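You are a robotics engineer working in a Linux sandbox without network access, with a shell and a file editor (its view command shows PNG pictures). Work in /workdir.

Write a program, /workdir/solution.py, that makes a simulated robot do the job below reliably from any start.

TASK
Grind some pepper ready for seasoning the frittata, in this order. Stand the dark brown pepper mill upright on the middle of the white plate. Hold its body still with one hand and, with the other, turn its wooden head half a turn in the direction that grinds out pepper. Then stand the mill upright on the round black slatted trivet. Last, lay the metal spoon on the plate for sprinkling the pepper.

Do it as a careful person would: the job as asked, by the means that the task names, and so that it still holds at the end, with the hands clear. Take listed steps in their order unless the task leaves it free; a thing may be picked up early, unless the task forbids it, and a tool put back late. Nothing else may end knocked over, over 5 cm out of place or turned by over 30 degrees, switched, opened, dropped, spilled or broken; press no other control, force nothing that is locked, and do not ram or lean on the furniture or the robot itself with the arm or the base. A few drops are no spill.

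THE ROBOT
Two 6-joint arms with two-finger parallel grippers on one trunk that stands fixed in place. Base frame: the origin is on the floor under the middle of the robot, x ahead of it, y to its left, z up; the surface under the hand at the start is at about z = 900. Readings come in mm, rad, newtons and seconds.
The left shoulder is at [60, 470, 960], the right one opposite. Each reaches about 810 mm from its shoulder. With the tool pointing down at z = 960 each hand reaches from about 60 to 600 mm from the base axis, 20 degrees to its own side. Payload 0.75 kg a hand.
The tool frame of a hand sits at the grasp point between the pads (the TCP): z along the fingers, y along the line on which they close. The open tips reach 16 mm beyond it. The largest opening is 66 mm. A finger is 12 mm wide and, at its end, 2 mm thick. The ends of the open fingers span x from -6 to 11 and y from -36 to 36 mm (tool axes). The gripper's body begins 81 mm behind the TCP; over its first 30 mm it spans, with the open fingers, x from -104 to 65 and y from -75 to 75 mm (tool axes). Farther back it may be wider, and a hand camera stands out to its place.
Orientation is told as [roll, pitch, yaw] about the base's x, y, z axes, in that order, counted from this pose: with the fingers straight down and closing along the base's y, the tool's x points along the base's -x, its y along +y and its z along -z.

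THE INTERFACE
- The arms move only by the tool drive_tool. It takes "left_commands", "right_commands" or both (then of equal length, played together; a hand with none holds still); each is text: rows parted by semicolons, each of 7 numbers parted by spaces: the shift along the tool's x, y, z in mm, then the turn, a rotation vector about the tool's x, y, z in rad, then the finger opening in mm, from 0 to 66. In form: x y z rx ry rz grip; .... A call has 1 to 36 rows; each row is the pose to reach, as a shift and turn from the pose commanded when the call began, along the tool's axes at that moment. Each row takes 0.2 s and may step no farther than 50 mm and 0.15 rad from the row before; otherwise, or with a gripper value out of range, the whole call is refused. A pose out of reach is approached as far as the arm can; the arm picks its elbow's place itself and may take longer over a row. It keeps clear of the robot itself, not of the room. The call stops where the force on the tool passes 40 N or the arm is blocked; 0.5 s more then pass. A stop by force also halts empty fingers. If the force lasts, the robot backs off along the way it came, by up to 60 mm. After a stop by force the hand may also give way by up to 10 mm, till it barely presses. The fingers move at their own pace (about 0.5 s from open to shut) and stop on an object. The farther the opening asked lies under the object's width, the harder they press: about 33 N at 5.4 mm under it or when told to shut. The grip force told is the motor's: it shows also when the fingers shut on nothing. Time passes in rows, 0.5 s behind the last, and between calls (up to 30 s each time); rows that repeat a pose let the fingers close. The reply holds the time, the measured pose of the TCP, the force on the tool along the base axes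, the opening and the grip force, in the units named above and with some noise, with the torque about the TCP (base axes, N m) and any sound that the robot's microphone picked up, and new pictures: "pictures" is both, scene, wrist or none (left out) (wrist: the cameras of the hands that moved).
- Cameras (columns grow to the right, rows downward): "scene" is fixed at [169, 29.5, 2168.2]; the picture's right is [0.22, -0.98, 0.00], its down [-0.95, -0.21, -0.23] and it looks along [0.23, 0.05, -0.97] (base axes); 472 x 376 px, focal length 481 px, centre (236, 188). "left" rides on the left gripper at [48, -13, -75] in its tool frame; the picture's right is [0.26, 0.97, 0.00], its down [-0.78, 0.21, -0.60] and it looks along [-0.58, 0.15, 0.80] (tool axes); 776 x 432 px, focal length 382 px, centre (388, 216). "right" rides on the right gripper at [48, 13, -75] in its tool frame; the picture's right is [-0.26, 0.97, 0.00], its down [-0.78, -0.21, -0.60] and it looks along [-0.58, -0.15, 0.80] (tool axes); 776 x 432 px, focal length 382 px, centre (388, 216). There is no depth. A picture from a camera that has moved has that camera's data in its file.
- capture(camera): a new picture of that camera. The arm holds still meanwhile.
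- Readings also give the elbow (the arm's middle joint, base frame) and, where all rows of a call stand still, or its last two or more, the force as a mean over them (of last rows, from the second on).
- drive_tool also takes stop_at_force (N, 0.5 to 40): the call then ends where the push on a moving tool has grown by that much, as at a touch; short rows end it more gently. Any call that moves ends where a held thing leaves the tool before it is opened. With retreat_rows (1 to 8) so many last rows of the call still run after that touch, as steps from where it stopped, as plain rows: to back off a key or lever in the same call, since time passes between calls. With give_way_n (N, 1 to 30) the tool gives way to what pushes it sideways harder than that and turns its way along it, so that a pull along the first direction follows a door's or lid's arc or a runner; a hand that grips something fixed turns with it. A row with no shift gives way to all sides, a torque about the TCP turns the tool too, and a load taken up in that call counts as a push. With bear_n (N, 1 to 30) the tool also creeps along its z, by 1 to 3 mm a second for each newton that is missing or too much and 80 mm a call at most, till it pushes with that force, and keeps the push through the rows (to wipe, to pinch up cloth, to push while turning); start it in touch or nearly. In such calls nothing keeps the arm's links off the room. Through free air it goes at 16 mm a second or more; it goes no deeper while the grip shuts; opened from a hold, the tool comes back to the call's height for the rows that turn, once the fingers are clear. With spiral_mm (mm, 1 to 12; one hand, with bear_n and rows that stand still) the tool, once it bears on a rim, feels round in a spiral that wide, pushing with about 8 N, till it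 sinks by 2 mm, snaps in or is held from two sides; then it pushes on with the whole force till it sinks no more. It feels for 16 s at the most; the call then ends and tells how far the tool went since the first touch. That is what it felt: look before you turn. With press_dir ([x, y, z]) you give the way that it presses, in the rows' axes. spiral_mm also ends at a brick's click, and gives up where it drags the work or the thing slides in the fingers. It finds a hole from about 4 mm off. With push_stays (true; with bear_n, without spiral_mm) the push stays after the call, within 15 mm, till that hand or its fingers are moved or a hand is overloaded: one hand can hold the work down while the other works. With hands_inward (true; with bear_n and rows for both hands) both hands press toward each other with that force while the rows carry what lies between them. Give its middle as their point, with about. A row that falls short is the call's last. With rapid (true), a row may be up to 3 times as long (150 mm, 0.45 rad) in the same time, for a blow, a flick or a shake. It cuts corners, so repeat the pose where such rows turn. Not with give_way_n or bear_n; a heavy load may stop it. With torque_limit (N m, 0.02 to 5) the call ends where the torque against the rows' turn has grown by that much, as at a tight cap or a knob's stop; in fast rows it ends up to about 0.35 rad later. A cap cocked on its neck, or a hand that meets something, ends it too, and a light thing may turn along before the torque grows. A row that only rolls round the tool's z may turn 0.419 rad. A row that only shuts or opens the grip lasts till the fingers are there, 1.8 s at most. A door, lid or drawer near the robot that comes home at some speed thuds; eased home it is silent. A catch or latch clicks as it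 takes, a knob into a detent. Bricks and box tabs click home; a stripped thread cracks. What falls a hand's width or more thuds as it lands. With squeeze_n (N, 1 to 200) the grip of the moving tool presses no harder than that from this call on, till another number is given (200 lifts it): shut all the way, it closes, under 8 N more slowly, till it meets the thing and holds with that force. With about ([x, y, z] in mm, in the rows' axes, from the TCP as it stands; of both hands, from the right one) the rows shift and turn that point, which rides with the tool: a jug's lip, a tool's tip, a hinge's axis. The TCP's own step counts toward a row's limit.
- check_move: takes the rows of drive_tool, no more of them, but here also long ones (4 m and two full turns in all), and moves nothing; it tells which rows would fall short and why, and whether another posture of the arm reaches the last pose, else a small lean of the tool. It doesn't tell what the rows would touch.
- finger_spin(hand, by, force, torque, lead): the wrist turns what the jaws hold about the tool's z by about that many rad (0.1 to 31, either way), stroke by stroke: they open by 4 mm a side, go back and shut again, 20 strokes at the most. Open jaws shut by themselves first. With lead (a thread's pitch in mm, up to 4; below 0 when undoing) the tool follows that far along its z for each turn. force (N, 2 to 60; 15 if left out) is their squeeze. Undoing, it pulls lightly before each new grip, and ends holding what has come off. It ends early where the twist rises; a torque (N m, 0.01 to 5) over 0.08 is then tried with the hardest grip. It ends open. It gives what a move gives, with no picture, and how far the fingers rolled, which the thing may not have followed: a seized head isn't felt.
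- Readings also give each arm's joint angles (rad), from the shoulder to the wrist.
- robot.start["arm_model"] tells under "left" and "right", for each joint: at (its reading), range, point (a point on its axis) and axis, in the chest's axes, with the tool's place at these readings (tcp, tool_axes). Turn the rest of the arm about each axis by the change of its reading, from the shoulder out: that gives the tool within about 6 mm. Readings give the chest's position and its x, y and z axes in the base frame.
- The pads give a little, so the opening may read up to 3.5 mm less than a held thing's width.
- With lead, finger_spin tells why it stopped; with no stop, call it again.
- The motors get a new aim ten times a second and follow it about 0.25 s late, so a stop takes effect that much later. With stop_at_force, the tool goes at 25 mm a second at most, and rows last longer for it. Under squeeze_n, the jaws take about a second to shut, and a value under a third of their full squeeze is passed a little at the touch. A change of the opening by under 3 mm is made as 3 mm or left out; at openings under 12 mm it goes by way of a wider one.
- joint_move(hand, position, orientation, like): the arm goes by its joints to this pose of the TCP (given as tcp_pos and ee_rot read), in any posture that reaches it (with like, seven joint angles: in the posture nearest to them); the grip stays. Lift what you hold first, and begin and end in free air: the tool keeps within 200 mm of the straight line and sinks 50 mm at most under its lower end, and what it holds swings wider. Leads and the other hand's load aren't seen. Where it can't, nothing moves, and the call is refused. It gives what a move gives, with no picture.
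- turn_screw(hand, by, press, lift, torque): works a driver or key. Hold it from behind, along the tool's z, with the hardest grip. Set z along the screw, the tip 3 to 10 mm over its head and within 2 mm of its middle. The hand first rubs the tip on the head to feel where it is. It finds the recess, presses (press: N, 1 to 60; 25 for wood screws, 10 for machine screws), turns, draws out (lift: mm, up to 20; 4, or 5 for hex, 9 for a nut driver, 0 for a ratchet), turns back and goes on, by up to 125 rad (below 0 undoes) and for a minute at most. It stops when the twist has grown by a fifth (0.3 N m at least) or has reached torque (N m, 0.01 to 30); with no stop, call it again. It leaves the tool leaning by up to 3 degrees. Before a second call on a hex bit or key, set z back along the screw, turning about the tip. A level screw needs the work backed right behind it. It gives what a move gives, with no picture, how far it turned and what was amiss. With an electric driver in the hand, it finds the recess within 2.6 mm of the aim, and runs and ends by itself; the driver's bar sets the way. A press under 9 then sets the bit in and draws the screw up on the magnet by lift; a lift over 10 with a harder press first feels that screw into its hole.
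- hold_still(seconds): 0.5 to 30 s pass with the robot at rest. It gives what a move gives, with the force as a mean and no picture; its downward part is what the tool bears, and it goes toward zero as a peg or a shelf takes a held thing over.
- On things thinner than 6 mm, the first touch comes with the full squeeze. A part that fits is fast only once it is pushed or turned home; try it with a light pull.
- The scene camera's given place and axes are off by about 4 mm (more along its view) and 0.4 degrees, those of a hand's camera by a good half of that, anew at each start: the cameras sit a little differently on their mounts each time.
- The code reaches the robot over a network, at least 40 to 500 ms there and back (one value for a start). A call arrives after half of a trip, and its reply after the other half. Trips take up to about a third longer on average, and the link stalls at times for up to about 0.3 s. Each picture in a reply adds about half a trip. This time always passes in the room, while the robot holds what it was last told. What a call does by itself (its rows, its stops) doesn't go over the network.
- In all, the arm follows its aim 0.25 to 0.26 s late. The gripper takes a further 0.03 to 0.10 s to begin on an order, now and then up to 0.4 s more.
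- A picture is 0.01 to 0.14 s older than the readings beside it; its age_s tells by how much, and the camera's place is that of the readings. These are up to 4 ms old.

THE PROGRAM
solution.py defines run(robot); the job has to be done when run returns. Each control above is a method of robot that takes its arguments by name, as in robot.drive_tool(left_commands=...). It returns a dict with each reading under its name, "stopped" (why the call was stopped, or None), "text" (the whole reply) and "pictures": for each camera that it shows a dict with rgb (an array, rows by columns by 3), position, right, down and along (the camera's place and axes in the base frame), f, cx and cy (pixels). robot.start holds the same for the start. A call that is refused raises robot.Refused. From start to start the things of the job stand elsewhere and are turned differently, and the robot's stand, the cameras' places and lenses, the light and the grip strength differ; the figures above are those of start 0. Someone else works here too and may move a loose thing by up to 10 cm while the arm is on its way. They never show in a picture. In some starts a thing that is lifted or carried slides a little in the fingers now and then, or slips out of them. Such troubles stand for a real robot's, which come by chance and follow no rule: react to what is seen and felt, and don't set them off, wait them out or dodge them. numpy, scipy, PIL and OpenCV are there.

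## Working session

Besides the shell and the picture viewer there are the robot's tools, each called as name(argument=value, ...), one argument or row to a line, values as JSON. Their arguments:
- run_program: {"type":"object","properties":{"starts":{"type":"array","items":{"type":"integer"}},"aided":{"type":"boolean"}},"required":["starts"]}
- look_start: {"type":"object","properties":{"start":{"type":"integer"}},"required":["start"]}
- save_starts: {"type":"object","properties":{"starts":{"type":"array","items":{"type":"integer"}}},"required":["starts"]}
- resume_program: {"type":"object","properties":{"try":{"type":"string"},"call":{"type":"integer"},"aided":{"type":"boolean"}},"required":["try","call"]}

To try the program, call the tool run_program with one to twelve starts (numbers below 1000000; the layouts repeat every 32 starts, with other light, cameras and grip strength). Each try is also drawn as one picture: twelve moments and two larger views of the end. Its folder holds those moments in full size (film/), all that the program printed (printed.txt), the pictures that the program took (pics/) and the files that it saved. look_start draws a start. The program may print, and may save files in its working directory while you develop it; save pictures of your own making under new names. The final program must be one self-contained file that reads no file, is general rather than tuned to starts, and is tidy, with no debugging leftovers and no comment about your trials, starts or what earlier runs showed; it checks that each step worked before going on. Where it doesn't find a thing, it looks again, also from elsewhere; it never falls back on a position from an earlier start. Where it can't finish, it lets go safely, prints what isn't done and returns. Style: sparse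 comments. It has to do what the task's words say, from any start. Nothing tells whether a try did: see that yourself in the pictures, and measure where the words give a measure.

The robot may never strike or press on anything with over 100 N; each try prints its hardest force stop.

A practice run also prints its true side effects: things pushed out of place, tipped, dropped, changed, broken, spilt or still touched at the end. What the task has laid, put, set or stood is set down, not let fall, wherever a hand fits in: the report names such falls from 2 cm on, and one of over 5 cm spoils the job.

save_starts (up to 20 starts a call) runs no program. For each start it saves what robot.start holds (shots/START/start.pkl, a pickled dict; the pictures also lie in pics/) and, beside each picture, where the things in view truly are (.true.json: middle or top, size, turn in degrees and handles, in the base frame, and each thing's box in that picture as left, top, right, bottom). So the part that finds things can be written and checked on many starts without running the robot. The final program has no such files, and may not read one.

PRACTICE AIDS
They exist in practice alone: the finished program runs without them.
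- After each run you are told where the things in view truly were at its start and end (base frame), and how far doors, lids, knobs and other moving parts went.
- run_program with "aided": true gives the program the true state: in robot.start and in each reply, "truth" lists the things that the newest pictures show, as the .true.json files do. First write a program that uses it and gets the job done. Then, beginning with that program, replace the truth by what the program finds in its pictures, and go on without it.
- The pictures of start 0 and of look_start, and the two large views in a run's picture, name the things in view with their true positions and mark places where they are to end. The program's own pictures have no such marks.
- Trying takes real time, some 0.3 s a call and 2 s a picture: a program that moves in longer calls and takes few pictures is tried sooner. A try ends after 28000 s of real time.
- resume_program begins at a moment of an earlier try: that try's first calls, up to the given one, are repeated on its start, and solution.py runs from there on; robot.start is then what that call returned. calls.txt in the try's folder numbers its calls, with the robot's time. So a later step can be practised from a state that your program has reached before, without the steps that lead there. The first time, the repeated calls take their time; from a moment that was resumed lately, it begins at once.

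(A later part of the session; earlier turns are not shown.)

View /workdir/view/s1046.png

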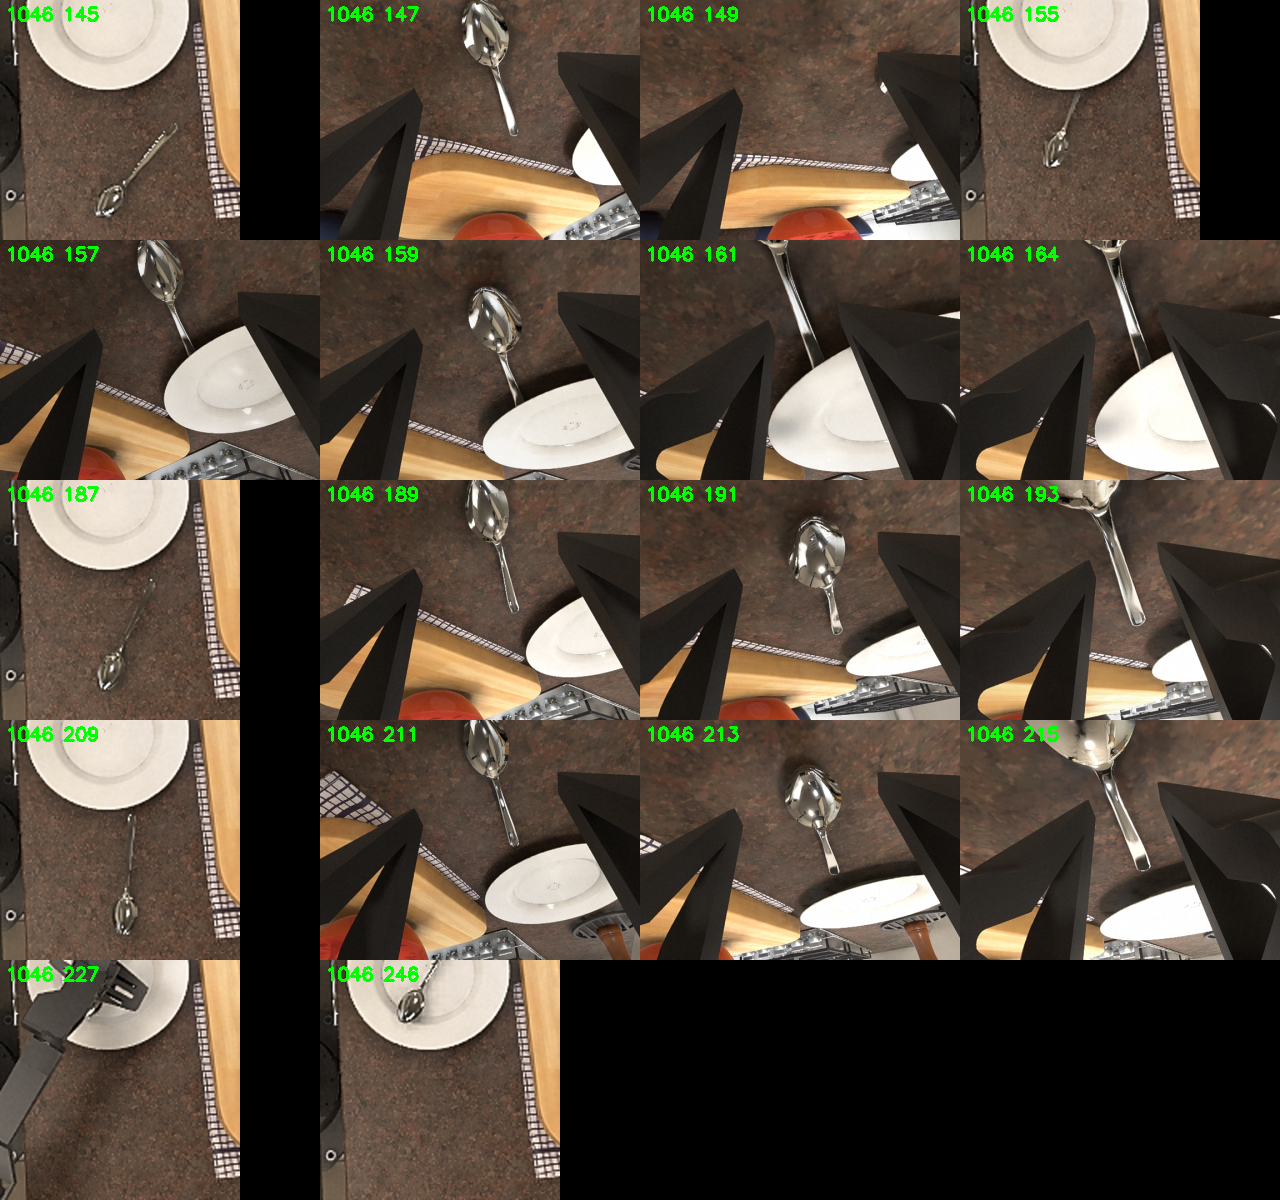

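View /workdir/view/s1037.png

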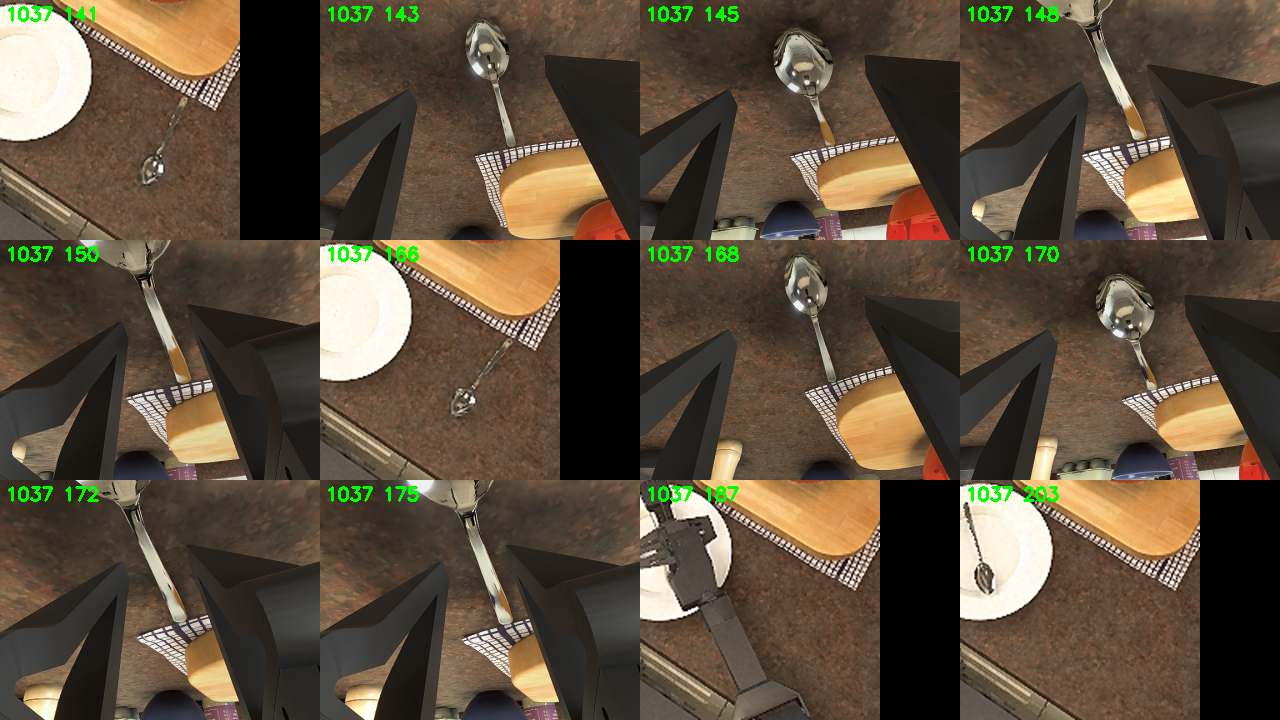

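run_program(
  starts=[1048,1049,1050,1051,1052,1053,1054,1055,1056,1057,1059,1064],
)

```text
start 1048: the program ran to its end; ended at 262 s after 156 calls; force stops 0; side effects: none; picture: runs/047_start1048/film.png
truly, at the start (base frame, mm): pepper mill middle [592.0, 68.0, 1001.0], turned -90.0 degrees; dinner plate middle [385.0, 50.0, 912.0], turned -90.0 degrees; pepper mill head middle [592.0, 68.0, 1090.0], turned to 0.0 degrees (shut 0.0, open 360.0); trivet top [417.0, 355.0, 918.0], turned -62.0 degrees; spoon middle [405.0, -295.0, 909.0], turned -103.0 degrees; trivet middle [417.0, 355.0, 909.0], turned -62.0 degrees; salt mill head middle [630.0, -510.0, 1052.0], turned to 0.0 degrees (shut 0.0, open 360.0); oven temperature dial middle [219.0, 530.0, 796.0], turned to 0.0 degrees (shut 0.0, open 260.0); salt mill middle [630.0, -510.0, 963.0], turned -90.0 degrees; back left burner knob middle [598.0, 308.0, 917.0], turned to 0.0 degrees (shut 0.0, open 180.0)
truly, at the end (base frame, mm): pepper mill middle [414.0, 356.0, 981.0], turned -74.0 degrees; dinner plate middle [385.0, 50.0, 912.0], turned -90.0 degrees; pepper mill head middle [414.0, 356.0, 1070.0], turned to 186.6 degrees (shut 0.0, open 360.0); trivet top [417.0, 355.0, 918.0], turned -62.0 degrees; spoon middle [378.0, 52.0, 922.0], turned -134.0 degrees; pepper mill nut middle [414.0, 356.0, 1102.0], turned to 0.0 degrees (shut 0.0, open 180.0); trivet middle [417.0, 355.0, 909.0], turned -62.0 degrees; salt mill nut middle [630.0, -510.0, 1084.0], turned to 0.0 degrees (shut 0.0, open 180.0); salt mill head middle [630.0, -510.0, 1052.0], turned to 0.0 degrees (shut 0.0, open 360.0); oven temperature dial middle [219.0, 530.0, 796.0], turned to 0.0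 degrees (shut 0.0, open 260.0); salt mill middle [630.0, -510.0, 963.0], turned -90.0 degrees; back left burner knob middle [598.0, 308.0, 917.0], turned to 0.0 degrees (shut 0.0, open 180.0)
truly, parts that move: pepper mill head turns from 0 (shut) to 360 (open) degrees: 0 at the start, 0 to 186.6 on the way, 186.6 at the end; salt mill head turns from 0 (shut) to 360 (open) degrees: 0 at the start, 0 to 0 on the way, 0 at the end; oven temperature dial turns from 0 (shut) to 260 (open) degrees: 0 at the start, 0 to 0 on the way, 0 at the end; back left burner knob turns from 0 (shut) to 180 (open) degrees: 0 at the start, 0 to 0 on the way, 0 at the end; pepper mill nut turns from 0 (shut) to 180 (open) degrees: 0 at the start, 0 to 0 on the way, 0 at the end; front left burner knob turns from 0 (shut) to 180 (open) degrees: 0 at the start, 0 to 0 on the way, 0 at the end; top drawer unit drawer slides from 0 (shut) to 475 (open) mm: 0 at the start, 0 to 0 on the way, 0 at the end; back middle burner knob turns from 0 (shut) to 180 (open) degrees: 0 at the start, 0 to 0 on the way, 0 at the end
Done.

start 1049: the program ran to its end; ended at 340 s after 220 calls; force stops 0; side effects: none; picture: runs/047_start1049/film.png
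truly, at the start (base frame, mm): pepper mill middle [592.0, 118.0, 1001.0], turned -90.0 degrees; dinner plate middle [370.0, 85.0, 912.0], turned 94.0 degrees; pepper mill head middle [592.0, 118.0, 1090.0], turned to 0.0 degrees (shut 0.0, open 360.0); trivet top [424.0, 429.0, 918.0], turned -96.0 degrees; spoon middle [418.0, -220.0, 909.0], turned 68.0 degrees; trivet middle [424.0, 429.0, 909.0], turned -96.0 degrees; salt mill nut middle [630.0, -460.0, 1084.0], turned to 0.0 degrees (shut 0.0, open 180.0); salt mill head middle [630.0, -460.0, 1052.0], turned to 0.0 degrees (shut 0.0, open 360.0); salt mill middle [630.0, -460.0, 963.0], turned -90.0 degrees; oven temperature dial middle [219.0, 580.0, 796.0], turned to 0.0 degrees (shut 0.0, open 260.0); back left burner knob middle [598.0, 358.0, 917.0], turned to 0.0 degrees (shut 0.0, open 180.0); front left burner knob middle [658.0, 358.0, 917.0], turned to 0.0 degrees (shut 0.0, open 180.0)
truly, at the end (base frame, mm): pepper mill middle [433.0, 426.0, 981.0], turned -61.0 degrees; dinner plate middle [370.0, 85.0, 912.0], turned 94.0 degrees; pepper mill head middle [433.0, 426.0, 1070.0], turned to 183.3 degrees (shut 0.0, open 360.0); trivet top [424.0, 429.0, 918.0], turned -96.0 degrees; spoon middle [350.0, 85.0, 921.0], turned 62.0 degrees; pepper mill nut middle [433.0, 426.0, 1102.0], turned to 0.0 degrees (shut 0.0, open 180.0); trivet middle [424.0, 429.0, 909.0], turned -96.0 degrees; salt mill nut middle [630.0, -460.0, 1084.0], turned to 0.0 degrees (shut 0.0, open 180.0); salt mill head middle [630.0, -460.0, 1052.0], turned to 0.0 degrees (shut 0.0, open 360.0); salt mill middle [630.0, -460.0, 963.0], turned -90.0 degrees; oven temperature dial middle [219.0, 580.0, 796.0], turned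 to 0.0 degrees (shut 0.0, open 260.0); back left burner knob middle [598.0, 358.0, 917.0], turned to 0.0 degrees (shut 0.0, open 180.0)
truly, parts that move: pepper mill head turns from 0 (shut) to 360 (open) degrees: 0 at the start, -0.4 to 183.3 on the way, 183.3 at the end; salt mill nut turns from 0 (shut) to 180 (open) degrees: 0 at the start, 0 to 0 on the way, 0 at the end; salt mill head turns from 0 (shut) to 360 (open) degrees: 0 at the start, 0 to 0 on the way, 0 at the end; oven temperature dial turns from 0 (shut) to 260 (open) degrees: 0 at the start, 0 to 0 on the way, 0 at the end; back left burner knob turns from 0 (shut) to 180 (open) degrees: 0 at the start, 0 to 0 on the way, 0 at the end; front left burner knob turns from 0 (shut) to 180 (open) degrees: 0 at the start, 0 to 0 on the way, 0 at the end; top drawer unit drawer slides from 0 (shut) to 475 (open) mm: 0 at the start, 0 to 0 on the way, 0 at the end; back middle burner knob turns from 0 (shut) to 180 (open) degrees: 0 at the start, 0 to 0 on the way, 0 at the end
Setback: the fingers did not close on the spoon's handle.
Done.

start 1050: the program ran to its end; ended at 297 s after 165 calls; force stops 0; side effects: none; picture: runs/047_start1050/film.png
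truly, at the start (base frame, mm): pepper mill middle [592.0, 68.0, 1001.0], turned -90.0 degrees; dinner plate middle [385.0, 50.0, 912.0], turned -90.0 degrees; pepper mill head middle [592.0, 68.0, 1090.0], turned to 0.0 degrees (shut 0.0, open 360.0); trivet top [459.0, 362.0, 918.0], turned -87.0 degrees; spoon middle [371.0, -248.0, 909.0], turned -160.0 degrees; trivet middle [459.0, 362.0, 909.0], turned -87.0 degrees; salt mill head middle [630.0, -510.0, 1052.0], turned to 0.0 degrees (shut 0.0, open 360.0); oven temperature dial middle [219.0, 530.0, 796.0], turned to 0.0 degrees (shut 0.0, open 260.0); salt mill middle [630.0, -510.0, 963.0], turned -90.0 degrees; back left burner knob middle [598.0, 308.0, 917.0], turned to 0.0 degrees (shut 0.0, open 180.0)
truly, at the end (base frame, mm): pepper mill middle [462.0, 364.0, 981.0], turned -66.0 degrees; dinner plate middle [384.0, 50.0, 912.0], turned -90.0 degrees; pepper mill head middle [462.0, 364.0, 1070.0], turned to 187.4 degrees (shut 0.0, open 360.0); trivet top [459.0, 362.0, 918.0], turned -87.0 degrees; spoon middle [397.0, 53.0, 921.0], turned -114.0 degrees; pepper mill nut middle [462.0, 364.0, 1102.0], turned to 0.0 degrees (shut 0.0, open 180.0); trivet middle [459.0, 362.0, 909.0], turned -87.0 degrees; salt mill nut middle [630.0, -510.0, 1084.0], turned to 0.0 degrees (shut 0.0, open 180.0); salt mill head middle [630.0, -510.0, 1052.0], turned to 0.0 degrees (shut 0.0, open 360.0); oven temperature dial middle [219.0, 530.0, 796.0], turned to 0.0 degrees (shut 0.0, open 260.0); salt mill middle [630.0, -510.0, 963.0], turned -90.0 degrees; back left burner knob middle [598.0, 308.0, 917.0], turned to 0.0 degrees (shut 0.0, open 180.0)
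truly, parts that move: pepper mill head turns from 0 (shut) to 360 (open) degrees: 0 at the start, 0 to 187.4 on the way, 187.4 at the end; salt mill head turns from 0 (shut) to 360 (open) degrees: 0 at the start, 0 to 0 on the way, 0 at the end; oven temperature dial turns from 0 (shut) to 260 (open) degrees: 0 at the start, 0 to 0 on the way, 0 at the end; back left burner knob turns from 0 (shut) to 180 (open) degrees: 0 at the start, 0 to 0 on the way, 0 at the end; pepper mill nut turns from 0 (shut) to 180 (open) degrees: 0 at the start, 0 to 0 on the way, 0 at the end; front left burner knob turns from 0 (shut) to 180 (open) degrees: 0 at the start, 0 to 0 on the way, 0 at the end; top drawer unit drawer slides from 0 (shut) to 475 (open) mm: 0 at the start, 0 to 0 on the way, 0 at the end; back middle burner knob turns from 0 (shut) to 180 (open) degrees: 0 at the start, 0 to 0 on the way, 0 at the end
Setback: the spoon is not where it was.
Done.

start 1051: the program ran to its end; ended at 255 s after 162 calls; force stops 0; side effects: none; picture: runs/047_start1051/film.png
truly, at the start (base frame, mm): pepper mill middle [592.0, 68.0, 1001.0], turned -90.0 degrees; dinner plate middle [363.0, 39.0, 912.0], turned -5.0 degrees; pepper mill head middle [592.0, 68.0, 1090.0], turned to 0.0 degrees (shut 0.0, open 360.0); trivet top [348.0, 391.0, 918.0], turned 51.0 degrees; spoon middle [388.0, -230.0, 909.0], turned -73.0 degrees; trivet middle [348.0, 391.0, 909.0], turned 51.0 degrees; salt mill head middle [630.0, -510.0, 1052.0], turned to 0.0 degrees (shut 0.0, open 360.0); oven temperature dial middle [219.0, 530.0, 796.0], turned to 0.0 degrees (shut 0.0, open 260.0); salt mill middle [630.0, -510.0, 963.0], turned -90.0 degrees; back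 left burner knob middle [598.0, 308.0, 917.0], turned to 0.0 degrees (shut 0.0, open 180.0)
truly, at the end (base frame, mm): pepper mill middle [351.0, 385.0, 981.0], turned -72.0 degrees; dinner plate middle [363.0, 39.0, 912.0], turned -5.0 degrees; pepper mill head middle [351.0, 385.0, 1070.0], turned to 186.4 degrees (shut 0.0, open 360.0); trivet top [348.0, 391.0, 918.0], turned 51.0 degrees; spoon middle [374.0, 34.0, 923.0], turned -112.0 degrees; pepper mill nut middle [351.0, 385.0, 1102.0], turned to 0.0 degrees (shut 0.0, open 180.0); trivet middle [348.0, 391.0, 909.0], turned 51.0 degrees; salt mill nut middle [630.0, -510.0, 1084.0], turned to 0.0 degrees (shut 0.0, open 180.0); salt mill head middle [630.0, -510.0, 1052.0], turned to 0.0 degrees (shut 0.0, open 360.0); oven temperature dial middle [219.0, 530.0, 796.0], turned to 0.0 degrees (shut 0.0, open 260.0); salt mill middle [630.0, -510.0, 963.0], turned -90.0 degrees; back left burner knob middle [598.0, 308.0, 917.0], turned to 0.0 degrees (shut 0.0, open 180.0)
truly, parts that move: pepper mill head turns from 0 (shut) to 360 (open) degrees: 0 at the start, -0.1 to 186.4 on the way, 186.4 at the end; salt mill head turns from 0 (shut) to 360 (open) degrees: 0 at the start, 0 to 0 on the way, 0 at the end; oven temperature dial turns from 0 (shut) to 260 (open) degrees: 0 at the start, 0 to 0 on the way, 0 at the end; back left burner knob turns from 0 (shut) to 180 (open) degrees: 0 at the start, 0 to 0 on the way, 0 at the end; front left burner knob turns from 0 (shut) to 180 (open) degrees: 0 at the start, 0 to 0 on the way, 0 at the end; top drawer unit drawer slides from 0 (shut) to 475 (open) mm: 0 at the start, 0 to 0 on the way, 0 at the end; back middle burner knob turns from 0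 (shut) to 180 (open) degrees: 0 at the start, 0 to 0 on the way, 0 at the end; pepper mill nut turns from 0 (shut) to 180 (open) degrees: 0 at the start, 0 to 0 on the way, 0 at the end
Done.

start 1052: the program ran to its end; ended at 458 s after 270 calls; force stops 0; side effects: none; picture: runs/047_start1052/film.png
truly, at the start (base frame, mm): pepper mill middle [592.0, 68.0, 1001.0], turned -90.0 degrees; dinner plate middle [385.0, 50.0, 912.0], turned -90.0 degrees; pepper mill head middle [592.0, 68.0, 1090.0], turned to 0.0 degrees (shut 0.0, open 360.0); trivet top [365.0, 342.0, 918.0], turned 96.0 degrees; spoon middle [305.0, -239.0, 909.0], turned -145.0 degrees; trivet middle [365.0, 342.0, 909.0], turned 96.0 degrees; salt mill head middle [630.0, -510.0, 1052.0], turned to 0.0 degrees (shut 0.0, open 360.0); salt mill middle [630.0, -510.0, 963.0], turned -90.0 degrees; back left burner knob middle [598.0, 308.0, 917.0], turned to 0.0 degrees (shut 0.0, open 180.0)
truly, at the end (base frame, mm): pepper mill middle [366.0, 345.0, 981.0], turned -77.0 degrees; dinner plate middle [385.0, 50.0, 912.0], turned -90.0 degrees; pepper mill head middle [366.0, 345.0, 1070.0], turned to 186.1 degrees (shut 0.0, open 360.0); trivet top [365.0, 342.0, 918.0], turned 96.0 degrees; spoon middle [305.0, -239.0, 909.0], turned -145.0 degrees; pepper mill nut middle [366.0, 345.0, 1102.0], turned to 0.0 degrees (shut 0.0, open 180.0); trivet middle [365.0, 342.0, 909.0], turned 96.0 degrees; salt mill nut middle [630.0, -510.0, 1084.0], turned to 0.0 degrees (shut 0.0, open 180.0); salt mill head middle [630.0, -510.0, 1052.0], turned to 0.0 degrees (shut 0.0, open 360.0); salt mill middle [630.0, -510.0, 963.0], turned -90.0 degrees; back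 left burner knob middle [598.0, 308.0, 917.0], turned to 0.0 degrees (shut 0.0, open 180.0)
truly, parts that move: pepper mill head turns from 0 (shut) to 360 (open) degrees: 0 at the start, -0.1 to 186.1 on the way, 186.1 at the end; salt mill head turns from 0 (shut) to 360 (open) degrees: 0 at the start, 0 to 0 on the way, 0 at the end; back left burner knob turns from 0 (shut) to 180 (open) degrees: 0 at the start, 0 to 0 on the way, 0 at the end; pepper mill nut turns from 0 (shut) to 180 (open) degrees: 0 at the start, 0 to 0 on the way, 0 at the end; front left burner knob turns from 0 (shut) to 180 (open) degrees: 0 at the start, 0 to 0 on the way, 0 at the end; back middle burner knob turns from 0 (shut) to 180 (open) degrees: 0 at the start, 0 to 0 on the way, 0 at the end; salt mill nut turns from 0 (shut) to 180 (open) degrees: 0 at the start, 0 to 0 on the way, 0 at the end; oven temperature dial turns from 0 (shut) to 260 (open) degrees: 0 at the start, 0 to 0 on the way, 0 at the end
Setback: the spoon is not where it was.
Setback: the spoon is not where it was.
Setback: the fingers did not close on the spoon's handle.
Setback: the fingers did not close on the spoon's handle.
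Setback: the fingers did not get down to the spoon.
Not done: laying the spoon on the plate; checking that the mill still stands on the trivet; taking the hands away.

start 1053: the program ran to its end; ended at 273 s after 159 calls; force stops 0; side effects: none; picture: runs/047_start1053/film.png
truly, at the start (base frame, mm): pepper mill middle [592.0, 68.0, 1001.0], turned -90.0 degrees; dinner plate middle [385.0, 50.0, 912.0], turned -90.0 degrees; pepper mill head middle [592.0, 68.0, 1090.0], turned to 0.0 degrees (shut 0.0, open 360.0); trivet top [333.0, 311.0, 918.0], turned 5.0 degrees; spoon middle [361.0, -241.0, 909.0], turned -115.0 degrees; trivet middle [333.0, 311.0, 909.0], turned 5.0 degrees; salt mill nut middle [630.0, -510.0, 1084.0], turned to 0.0 degrees (shut 0.0, open 180.0); salt mill head middle [630.0, -510.0, 1052.0], turned to 0.0 degrees (shut 0.0, open 360.0); oven temperature dial middle [219.0, 530.0, 796.0], turned to 0.0 degrees (shut 0.0, open 260.0); salt mill middle [630.0, -510.0, 963.0], turned -90.0 degrees; back left burner knob middle [598.0, 308.0, 917.0], turned to 0.0 degrees (shut 0.0, open 180.0)
truly, at the end (base frame, mm): pepper mill middle [340.0, 309.0, 981.0], turned -81.0 degrees; dinner plate middle [384.0, 51.0, 912.0], turned -90.0 degrees; pepper mill head middle [340.0, 309.0, 1070.0], turned to 187.8 degrees (shut 0.0, open 360.0); trivet top [333.0, 311.0, 918.0], turned 5.0 degrees; spoon middle [372.0, 54.0, 923.0], turned -122.0 degrees; pepper mill nut middle [340.0, 309.0, 1102.0], turned to 0.0 degrees (shut 0.0, open 180.0); trivet middle [333.0, 311.0, 909.0], turned 5.0 degrees; salt mill nut middle [630.0, -510.0, 1084.0], turned to 0.0 degrees (shut 0.0, open 180.0); salt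 mill head middle [630.0, -510.0, 1052.0], turned to 0.0 degrees (shut 0.0, open 360.0); oven temperature dial middle [219.0, 530.0, 796.0], turned to 0.0 degrees (shut 0.0, open 260.0); salt mill middle [630.0, -510.0, 963.0], turned -90.0 degrees; back left burner knob middle [598.0, 308.0, 917.0], turned to 0.0 degrees (shut 0.0, open 180.0)
truly, parts that move: pepper mill head turns from 0 (shut) to 360 (open) degrees: 0 at the start, -0.1 to 187.8 on the way, 187.8 at the end; salt mill nut turns from 0 (shut) to 180 (open) degrees: 0 at the start, 0 to 0 on the way, 0 at the end; salt mill head turns from 0 (shut) to 360 (open) degrees: 0 at the start, 0 to 0 on the way, 0 at the end; oven temperature dial turns from 0 (shut) to 260 (open) degrees: 0 at the start, 0 to 0 on the way, 0 at the end; back left burner knob turns from 0 (shut) to 180 (open) degrees: 0 at the start, 0 to 0 on the way, 0 at the end; pepper mill nut turns from 0 (shut) to 180 (open) degrees: 0 at the start, 0 to 0 on the way, 0 at the end; front left burner knob turns from 0 (shut) to 180 (open) degrees: 0 at the start, 0 to 0 on the way, 0 at the end; top drawer unit drawer slides from 0 (shut) to 475 (open) mm: 0 at the start, 0 to 0 on the way, 0 at the end
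Done.

start 1054: the program ran to its end; ended at 261 s after 159 calls; force stops 0; side effects: none; picture: runs/047_start1054/film.png
truly, at the start (base frame, mm): pepper mill middle [592.0, 68.0, 1001.0], turned -90.0 degrees; dinner plate middle [356.0, 40.0, 912.0], turned -178.0 degrees; pepper mill head middle [592.0, 68.0, 1090.0], turned to 0.0 degrees (shut 0.0, open 360.0); trivet top [395.0, 358.0, 918.0], turned 78.0 degrees; spoon middle [297.0, -220.0, 909.0], turned -145.0 degrees; trivet middle [395.0, 358.0, 909.0], turned 78.0 degrees; salt mill head middle [630.0, -510.0, 1052.0], turned to 0.0 degrees (shut 0.0, open 360.0); oven temperature dial middle [219.0, 530.0, 796.0], turned to 0.0 degrees (shut 0.0, open 260.0); salt mill middle [630.0, -510.0, 963.0], turned -90.0 degrees; back left burner knob middle [598.0, 308.0, 917.0], turned to 0.0 degrees (shut 0.0, open 180.0)
truly, at the end (base frame, mm): pepper mill middle [395.0, 358.0, 981.0], turned -71.0 degrees; dinner plate middle [356.0, 40.0, 912.0], turned -178.0 degrees; pepper mill head middle [395.0, 358.0, 1070.0], turned to 183.1 degrees (shut 0.0, open 360.0); trivet top [395.0, 358.0, 918.0], turned 78.0 degrees; spoon middle [358.0, 45.0, 920.0], turned -118.0 degrees; pepper mill nut middle [395.0, 358.0, 1102.0], turned to 0.0 degrees (shut 0.0, open 180.0); trivet middle [395.0, 358.0, 909.0], turned 78.0 degrees; salt mill nut middle [630.0, -510.0, 1084.0], turned to 0.0 degrees (shut 0.0, open 180.0); salt mill head middle [630.0, -510.0, 1052.0], turned to 0.0 degrees (shut 0.0, open 360.0); oven temperature dial middle [219.0, 530.0, 796.0], turned to 0.0 degrees (shut 0.0, open 260.0); salt mill middle [630.0, -510.0, 963.0], turned -90.0 degrees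; back left burner knob middle [598.0, 308.0, 917.0], turned to 0.0 degrees (shut 0.0, open 180.0)
truly, parts that move: pepper mill head turns from 0 (shut) to 360 (open) degrees: 0 at the start, 0 to 183.1 on the way, 183.1 at the end; salt mill head turns from 0 (shut) to 360 (open) degrees: 0 at the start, 0 to 0 on the way, 0 at the end; oven temperature dial turns from 0 (shut) to 260 (open) degrees: 0 at the start, 0 to 0 on the way, 0 at the end; back left burner knob turns from 0 (shut) to 180 (open) degrees: 0 at the start, 0 to 0 on the way, 0 at the end; pepper mill nut turns from 0 (shut) to 180 (open) degrees: 0 at the start, 0 to 0 on the way, 0 at the end; front left burner knob turns from 0 (shut) to 180 (open) degrees: 0 at the start, 0 to 0 on the way, 0 at the end; top drawer unit drawer slides from 0 (shut) to 475 (open) mm: 0 at the start, 0 to 0 on the way, 0 at the end; back middle burner knob turns from 0 (shut) to 180 (open) degrees: 0 at the start, 0 to 0 on the way, 0 at the end
Done.

start 1055: the program ran to its end; ended at 248 s after 168 calls; force stops 0; side effects: none; picture: runs/047_start1055/film.png
truly, at the start (base frame, mm): pepper mill middle [592.0, 168.0, 1001.0], turned -90.0 degrees; dinner plate middle [385.0, 150.0, 912.0], turned -90.0 degrees; pepper mill head middle [592.0, 168.0, 1090.0], turned to 0.0 degrees (shut 0.0, open 360.0); trivet top [345.0, 413.0, 918.0], turned 165.0 degrees; spoon middle [439.0, -106.0, 909.0], turned -80.0 degrees; trivet middle [345.0, 413.0, 909.0], turned 165.0 degrees; salt mill nut middle [630.0, -410.0, 1084.0], turned to 0.0 degrees (shut 0.0, open 180.0); salt mill head middle [630.0, -410.0, 1052.0], turned to 0.0 degrees (shut 0.0, open 360.0); back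 left burner knob middle [598.0, 408.0, 917.0], turned to 0.0 degrees (shut 0.0, open 180.0); salt mill middle [630.0, -410.0, 963.0], turned -90.0 degrees; pepper mill nut middle [592.0, 168.0, 1122.0], turned to 0.0 degrees (shut 0.0, open 180.0); front left burner knob middle [658.0, 408.0, 917.0], turned to 0.0 degrees (shut 0.0, open 180.0)
truly, at the end (base frame, mm): pepper mill middle [345.0, 409.0, 981.0], turned -71.0 degrees; dinner plate middle [385.0, 151.0, 912.0], turned -90.0 degrees; pepper mill head middle [345.0, 409.0, 1070.0], turned to 184.7 degrees (shut 0.0, open 360.0); trivet top [345.0, 413.0, 918.0], turned 164.0 degrees; spoon middle [384.0, 143.0, 922.0], turned -116.0 degrees; pepper mill nut middle [345.0, 409.0, 1102.0], turned to 0.0 degrees (shut 0.0, open 180.0); trivet middle [345.0, 413.0, 909.0], turned 164.0 degrees; salt mill nut middle [630.0, -410.0, 1084.0], turned to 0.0 degrees (shut 0.0, open 180.0); salt mill head middle [630.0, -410.0, 1052.0], turned to 0.0 degrees (shut 0.0, open 360.0); salt mill middle [630.0, -410.0, 963.0], turned -90.0 degrees; back left burner knob middle [598.0, 408.0, 917.0], turned to 0.0 degrees (shut 0.0, open 180.0)
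truly, parts that move: pepper mill head turns from 0 (shut) to 360 (open) degrees: 0 at the start, -0.3 to 184.7 on the way, 184.7 at the end; salt mill nut turns from 0 (shut) to 180 (open) degrees: 0 at the start, 0 to 0 on the way, 0 at the end; salt mill head turns from 0 (shut) to 360 (open) degrees: 0 at the start, 0 to 0 on the way, 0 at the end; back left burner knob turns from 0 (shut) to 180 (open) degrees: 0 at the start, 0 to 0 on the way, 0 at the end; pepper mill nut turns from 0 (shut) to 180 (open) degrees: 0 at the start, 0 to 0 on the way, 0 at the end; front left burner knob turns from 0 (shut) to 180 (open) degrees: 0 at the start, 0 to 0 on the way, 0 at the end; top drawer unit drawer slides from 0 (shut) to 475 (open) mm: 0 at the start, 0 to 0 on the way, 0 at the end; oven temperature dial turns from 0 (shut) to 260 (open) degrees: 0 at the start, 0 to 0 on the way, 0 at the end
Done.

start 1056: the program ran to its end; ended at 243 s after 156 calls; force stops 0; side effects: none; picture: runs/047_start1056/film.png
truly, at the start (base frame, mm): pepper mill middle [592.0, 68.0, 1001.0], turned -90.0 degrees; dinner plate middle [356.0, 43.0, 912.0], turned 77.0 degrees; pepper mill head middle [592.0, 68.0, 1090.0], turned to 0.0 degrees (shut 0.0, open 360.0); trivet top [425.0, 410.0, 918.0], turned 134.0 degrees; spoon middle [346.0, -273.0, 909.0], turned 67.0 degrees; trivet middle [425.0, 410.0, 909.0], turned 134.0 degrees; salt mill head middle [630.0, -510.0, 1052.0], turned to 0.0 degrees (shut 0.0, open 360.0); oven temperature dial middle [219.0, 530.0, 796.0], turned to 0.0 degrees (shut 0.0, open 260.0); salt mill middle [630.0, -510.0, 963.0], turned -90.0 degrees; back left burner knob middle [598.0, 308.0, 917.0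], turned to 0.0 degrees (shut 0.0, open 180.0)
truly, at the end (base frame, mm): pepper mill middle [423.0, 408.0, 981.0], turned -63.0 degrees; dinner plate middle [356.0, 43.0, 912.0], turned 77.0 degrees; pepper mill head middle [423.0, 408.0, 1070.0], turned to 185.4 degrees (shut 0.0, open 360.0); trivet top [425.0, 410.0, 918.0], turned 134.0 degrees; spoon middle [357.0, 35.0, 920.0], turned 60.0 degrees; pepper mill nut middle [423.0, 408.0, 1102.0], turned to 0.0 degrees (shut 0.0, open 180.0); trivet middle [425.0, 410.0, 909.0], turned 134.0 degrees; salt mill nut middle [630.0, -510.0, 1084.0], turned to 0.0 degrees (shut 0.0, open 180.0); salt mill head middle [630.0, -510.0, 1052.0], turned to 0.0 degrees (shut 0.0, open 360.0); oven temperature dial middle [219.0, 530.0, 796.0], turned to 0.0 degrees (shut 0.0, open 260.0); salt mill middle [630.0, -510.0, 963.0], turned -90.0 degrees; back left burner knob middle [598.0, 308.0, 917.0], turned to 0.0 degrees (shut 0.0, open 180.0)
truly, parts that move: pepper mill head turns from 0 (shut) to 360 (open) degrees: 0 at the start, 0 to 185.4 on the way, 185.4 at the end; salt mill head turns from 0 (shut) to 360 (open) degrees: 0 at the start, 0 to 0 on the way, 0 at the end; oven temperature dial turns from 0 (shut) to 260 (open) degrees: 0 at the start, 0 to 0 on the way, 0 at the end; back left burner knob turns from 0 (shut) to 180 (open) degrees: 0 at the start, 0 to 0 on the way, 0 at the end; front left burner knob turns from 0 (shut) to 180 (open) degrees: 0 at the start, 0 to 0 on the way, 0 at the end; top drawer unit drawer slides from 0 (shut) to 475 (open) mm: 0 at the start, 0 to 0 on the way, 0 at the end; back middle burner knob turns from 0 (shut) to 180 (open) degrees: 0 at the start, 0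 to 0 on the way, 0 at the end; pepper mill nut turns from 0 (shut) to 180 (open) degrees: 0 at the start, 0 to 0 on the way, 0 at the end
Done.

start 1057: the program ran to its end; ended at 254 s after 160 calls; force stops 0; side effects: none; picture: runs/047_start1057/film.png
truly, at the start (base frame, mm): pepper mill middle [592.0, 68.0, 1001.0], turned -90.0 degrees; dinner plate middle [357.0, 102.0, 912.0], turned 2.0 degrees; pepper mill head middle [592.0, 68.0, 1090.0], turned to 0.0 degrees (shut 0.0, open 360.0); trivet top [365.0, 407.0, 918.0], turned 40.0 degrees; spoon middle [418.0, -222.0, 909.0], turned -92.0 degrees; trivet middle [365.0, 407.0, 909.0], turned 40.0 degrees; salt mill head middle [630.0, -510.0, 1052.0], turned to 0.0 degrees (shut 0.0, open 360.0); salt mill middle [630.0, -510.0, 963.0], turned -90.0 degrees; back left burner knob middle [598.0, 308.0, 917.0], turned to 0.0 degrees (shut 0.0, open 180.0)
truly, at the end (base frame, mm): pepper mill middle [365.0, 408.0, 981.0], turned -62.0 degrees; dinner plate middle [357.0, 101.0, 912.0], turned 2.0 degrees; pepper mill head middle [365.0, 408.0, 1070.0], turned to 185.4 degrees (shut 0.0, open 360.0); trivet top [365.0, 407.0, 918.0], turned 40.0 degrees; spoon middle [350.0, 115.0, 921.0], turned -120.0 degrees; pepper mill nut middle [365.0, 408.0, 1102.0], turned to 0.0 degrees (shut 0.0, open 180.0); trivet middle [365.0, 407.0, 909.0], turned 40.0 degrees; salt mill nut middle [630.0, -510.0, 1084.0], turned to 0.0 degrees (shut 0.0, open 180.0); salt mill head middle [630.0, -510.0, 1052.0], turned to 0.0 degrees (shut 0.0, open 360.0); salt mill middle [630.0, -510.0, 963.0], turned -90.0 degrees; back left burner knob middle [598.0, 308.0, 917.0], turned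 to 0.0 degrees (shut 0.0, open 180.0)
truly, parts that move: pepper mill head turns from 0 (shut) to 360 (open) degrees: 0 at the start, -0.3 to 185.4 on the way, 185.4 at the end; salt mill head turns from 0 (shut) to 360 (open) degrees: 0 at the start, 0 to 0 on the way, 0 at the end; back left burner knob turns from 0 (shut) to 180 (open) degrees: 0 at the start, 0 to 0 on the way, 0 at the end; front left burner knob turns from 0 (shut) to 180 (open) degrees: 0 at the start, 0 to 0 on the way, 0 at the end; top drawer unit drawer slides from 0 (shut) to 475 (open) mm: 0 at the start, 0 to 0 on the way, 0 at the end; back middle burner knob turns from 0 (shut) to 180 (open) degrees: 0 at the start, 0 to 0 on the way, 0 at the end; pepper mill nut turns from 0 (shut) to 180 (open) degrees: 0 at the start, 0 to 0 on the way, 0 at the end; salt mill nut turns from 0 (shut) to 180 (open) degrees: 0 at the start, 0 to 0 on the way, 0 at the end
Done.

start 1059: the program ran to its end; ended at 255 s after 161 calls; force stops 0; side effects: none; picture: runs/047_start1059/film.png
truly, at the start (base frame, mm): pepper mill middle [592.0, -132.0, 1001.0], turned -90.0 degrees; dinner plate middle [358.0, -212.0, 912.0], turned 90.0 degrees; pepper mill head middle [592.0, -132.0, 1090.0], turned to 0.0 degrees (shut 0.0, open 360.0); trivet top [450.0, 115.0, 918.0], turned -176.0 degrees; spoon middle [362.0, -430.0, 909.0], turned -19.0 degrees; oven temperature dial middle [219.0, 330.0, 796.0], turned to 0.0 degrees (shut 0.0, open 260.0); salt mill head middle [630.0, -710.0, 1052.0], turned to 0.0 degrees (shut 0.0, open 360.0); oven mode dial middle [219.0, 670.0, 796.0], turned to 0.0 degrees (shut 0.0, open 270.0); table fork middle [679.0, -348.0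, 1028.0], turned 63.0 degrees; courgette slice middle [638.0, -253.0, 984.0], turned -23.0 degrees; courgette slice middle [664.0, -283.0, 984.0], turned 156.0 degrees; pepper mill nut middle [592.0, -132.0, 1122.0], turned to 0.0 degrees (shut 0.0, open 180.0); front middle burner cap middle [675.0, 550.0, 924.0], turned -90.0 degrees
truly, at the end (base frame, mm): pepper mill middle [448.0, 114.0, 981.0], turned -67.0 degrees; dinner plate middle [358.0, -212.0, 912.0], turned 90.0 degrees; pepper mill head middle [448.0, 114.0, 1070.0], turned to 185.4 degrees (shut 0.0, open 360.0); spoon middle [351.0, -218.0, 921.0], turned 41.0 degrees; pepper mill nut middle [448.0, 114.0, 1102.0], turned to 0.0 degrees (shut 0.0, open 180.0); oven temperature dial middle [219.0, 330.0, 796.0], turned to 0.0 degrees (shut 0.0, open 260.0); salt mill head middle [630.0, -710.0, 1052.0], turned to 0.0 degrees (shut 0.0, open 360.0); table fork middle [679.0, -348.0, 1028.0], turned 63.0 degrees
truly, parts that move: pepper mill head turns from 0 (shut) to 360 (open) degrees: 0 at the start, 0 to 185.4 on the way, 185.4 at the end; oven temperature dial turns from 0 (shut) to 260 (open) degrees: 0 at the start, 0 to 0 on the way, 0 at the end; salt mill head turns from 0 (shut) to 360 (open) degrees: 0 at the start, 0 to 0 on the way, 0 at the end; oven mode dial turns from 0 (shut) to 270 (open) degrees: 0 at the start, 0 to 0 on the way, 0 at the end; pepper mill nut turns from 0 (shut) to 180 (open) degrees: 0 at the start, 0 to 0 on the way, 0 at the end; top drawer unit drawer slides from 0 (shut) to 475 (open) mm: 0 at the start, 0 to 0 on the way, 0 at the end; back left burner knob turns from 0 (shut) to 180 (open) degrees: 0 at the start, 0 to 0 on the way, 0 at the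 end; front left burner knob turns from 0 (shut) to 180 (open) degrees: 0 at the start, 0 to 0 on the way, 0 at the end
Done.

start 1064: the program ran to its end; ended at 237 s after 162 calls; force stops 0; side effects: none; picture: runs/047_start1064/film.png
truly, at the start (base frame, mm): pepper mill middle [592.0, -132.0, 1001.0], turned -90.0 degrees; dinner plate middle [385.0, -150.0, 912.0], turned -90.0 degrees; pepper mill head middle [592.0, -132.0, 1090.0], turned to 0.0 degrees (shut 0.0, open 360.0); trivet top [312.0, 154.0, 918.0], turned 97.0 degrees; spoon middle [403.0, -425.0, 909.0], turned -10.0 degrees; trivet middle [312.0, 154.0, 909.0], turned 97.0 degrees; salt mill head middle [630.0, -710.0, 1052.0], turned to 0.0 degrees (shut 0.0, open 360.0); table fork middle [679.0, -348.0, 1028.0], turned 63.0 degrees; courgette slice middle [638.0, -253.0, 984.0], turned -23.0 degrees; courgette slice middle [664.0, -283.0, 984.0], turned 156.0 degrees; pepper mill nut middle [592.0, -132.0, 1122.0], turned to 0.0 degrees (shut 0.0, open 180.0); front middle burner cap middle [675.0, 550.0, 924.0], turned -90.0 degrees
truly, at the end (base frame, mm): pepper mill middle [314.0, 155.0, 981.0], turned -54.0 degrees; dinner plate middle [385.0, -150.0, 912.0], turned -90.0 degrees; pepper mill head middle [314.0, 155.0, 1070.0], turned to 185.3 degrees (shut 0.0, open 360.0); spoon middle [383.0, -161.0, 921.0], turned 44.0 degrees; pepper mill nut middle [314.0, 155.0, 1102.0], turned to 0.0 degrees (shut 0.0, open 180.0); trivet middle [312.0, 154.0, 909.0], turned 97.0 degrees; salt mill head middle [630.0, -710.0, 1052.0], turned to 0.0 degrees (shut 0.0, open 360.0); table fork middle [679.0, -348.0, 1028.0], turned 63.0 degrees
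truly, parts that move: pepper mill head turns from 0 (shut) to 360 (open) degrees: 0 at the start, 0 to 185.3 on the way, 185.3 at the end; salt mill head turns from 0 (shut) to 360 (open) degrees: 0 at the start, 0 to 0 on the way, 0 at the end; pepper mill nut turns from 0 (shut) to 180 (open) degrees: 0 at the start, 0 to 0 on the way, 0 at the end; oven temperature dial turns from 0 (shut) to 260 (open) degrees: 0 at the start, 0 to 0 on the way, 0 at the end; back left burner knob turns from 0 (shut) to 180 (open) degrees: 0 at the start, 0 to 0 on the way, 0 at the end; front left burner knob turns from 0 (shut) to 180 (open) degrees: 0 at the start, 0 to 0 on the way, 0 at the end; oven mode dial turns from 0 (shut) to 270 (open) degrees: 0 at the start, 0 to 0 on the way, 0 at the end
Done.
```

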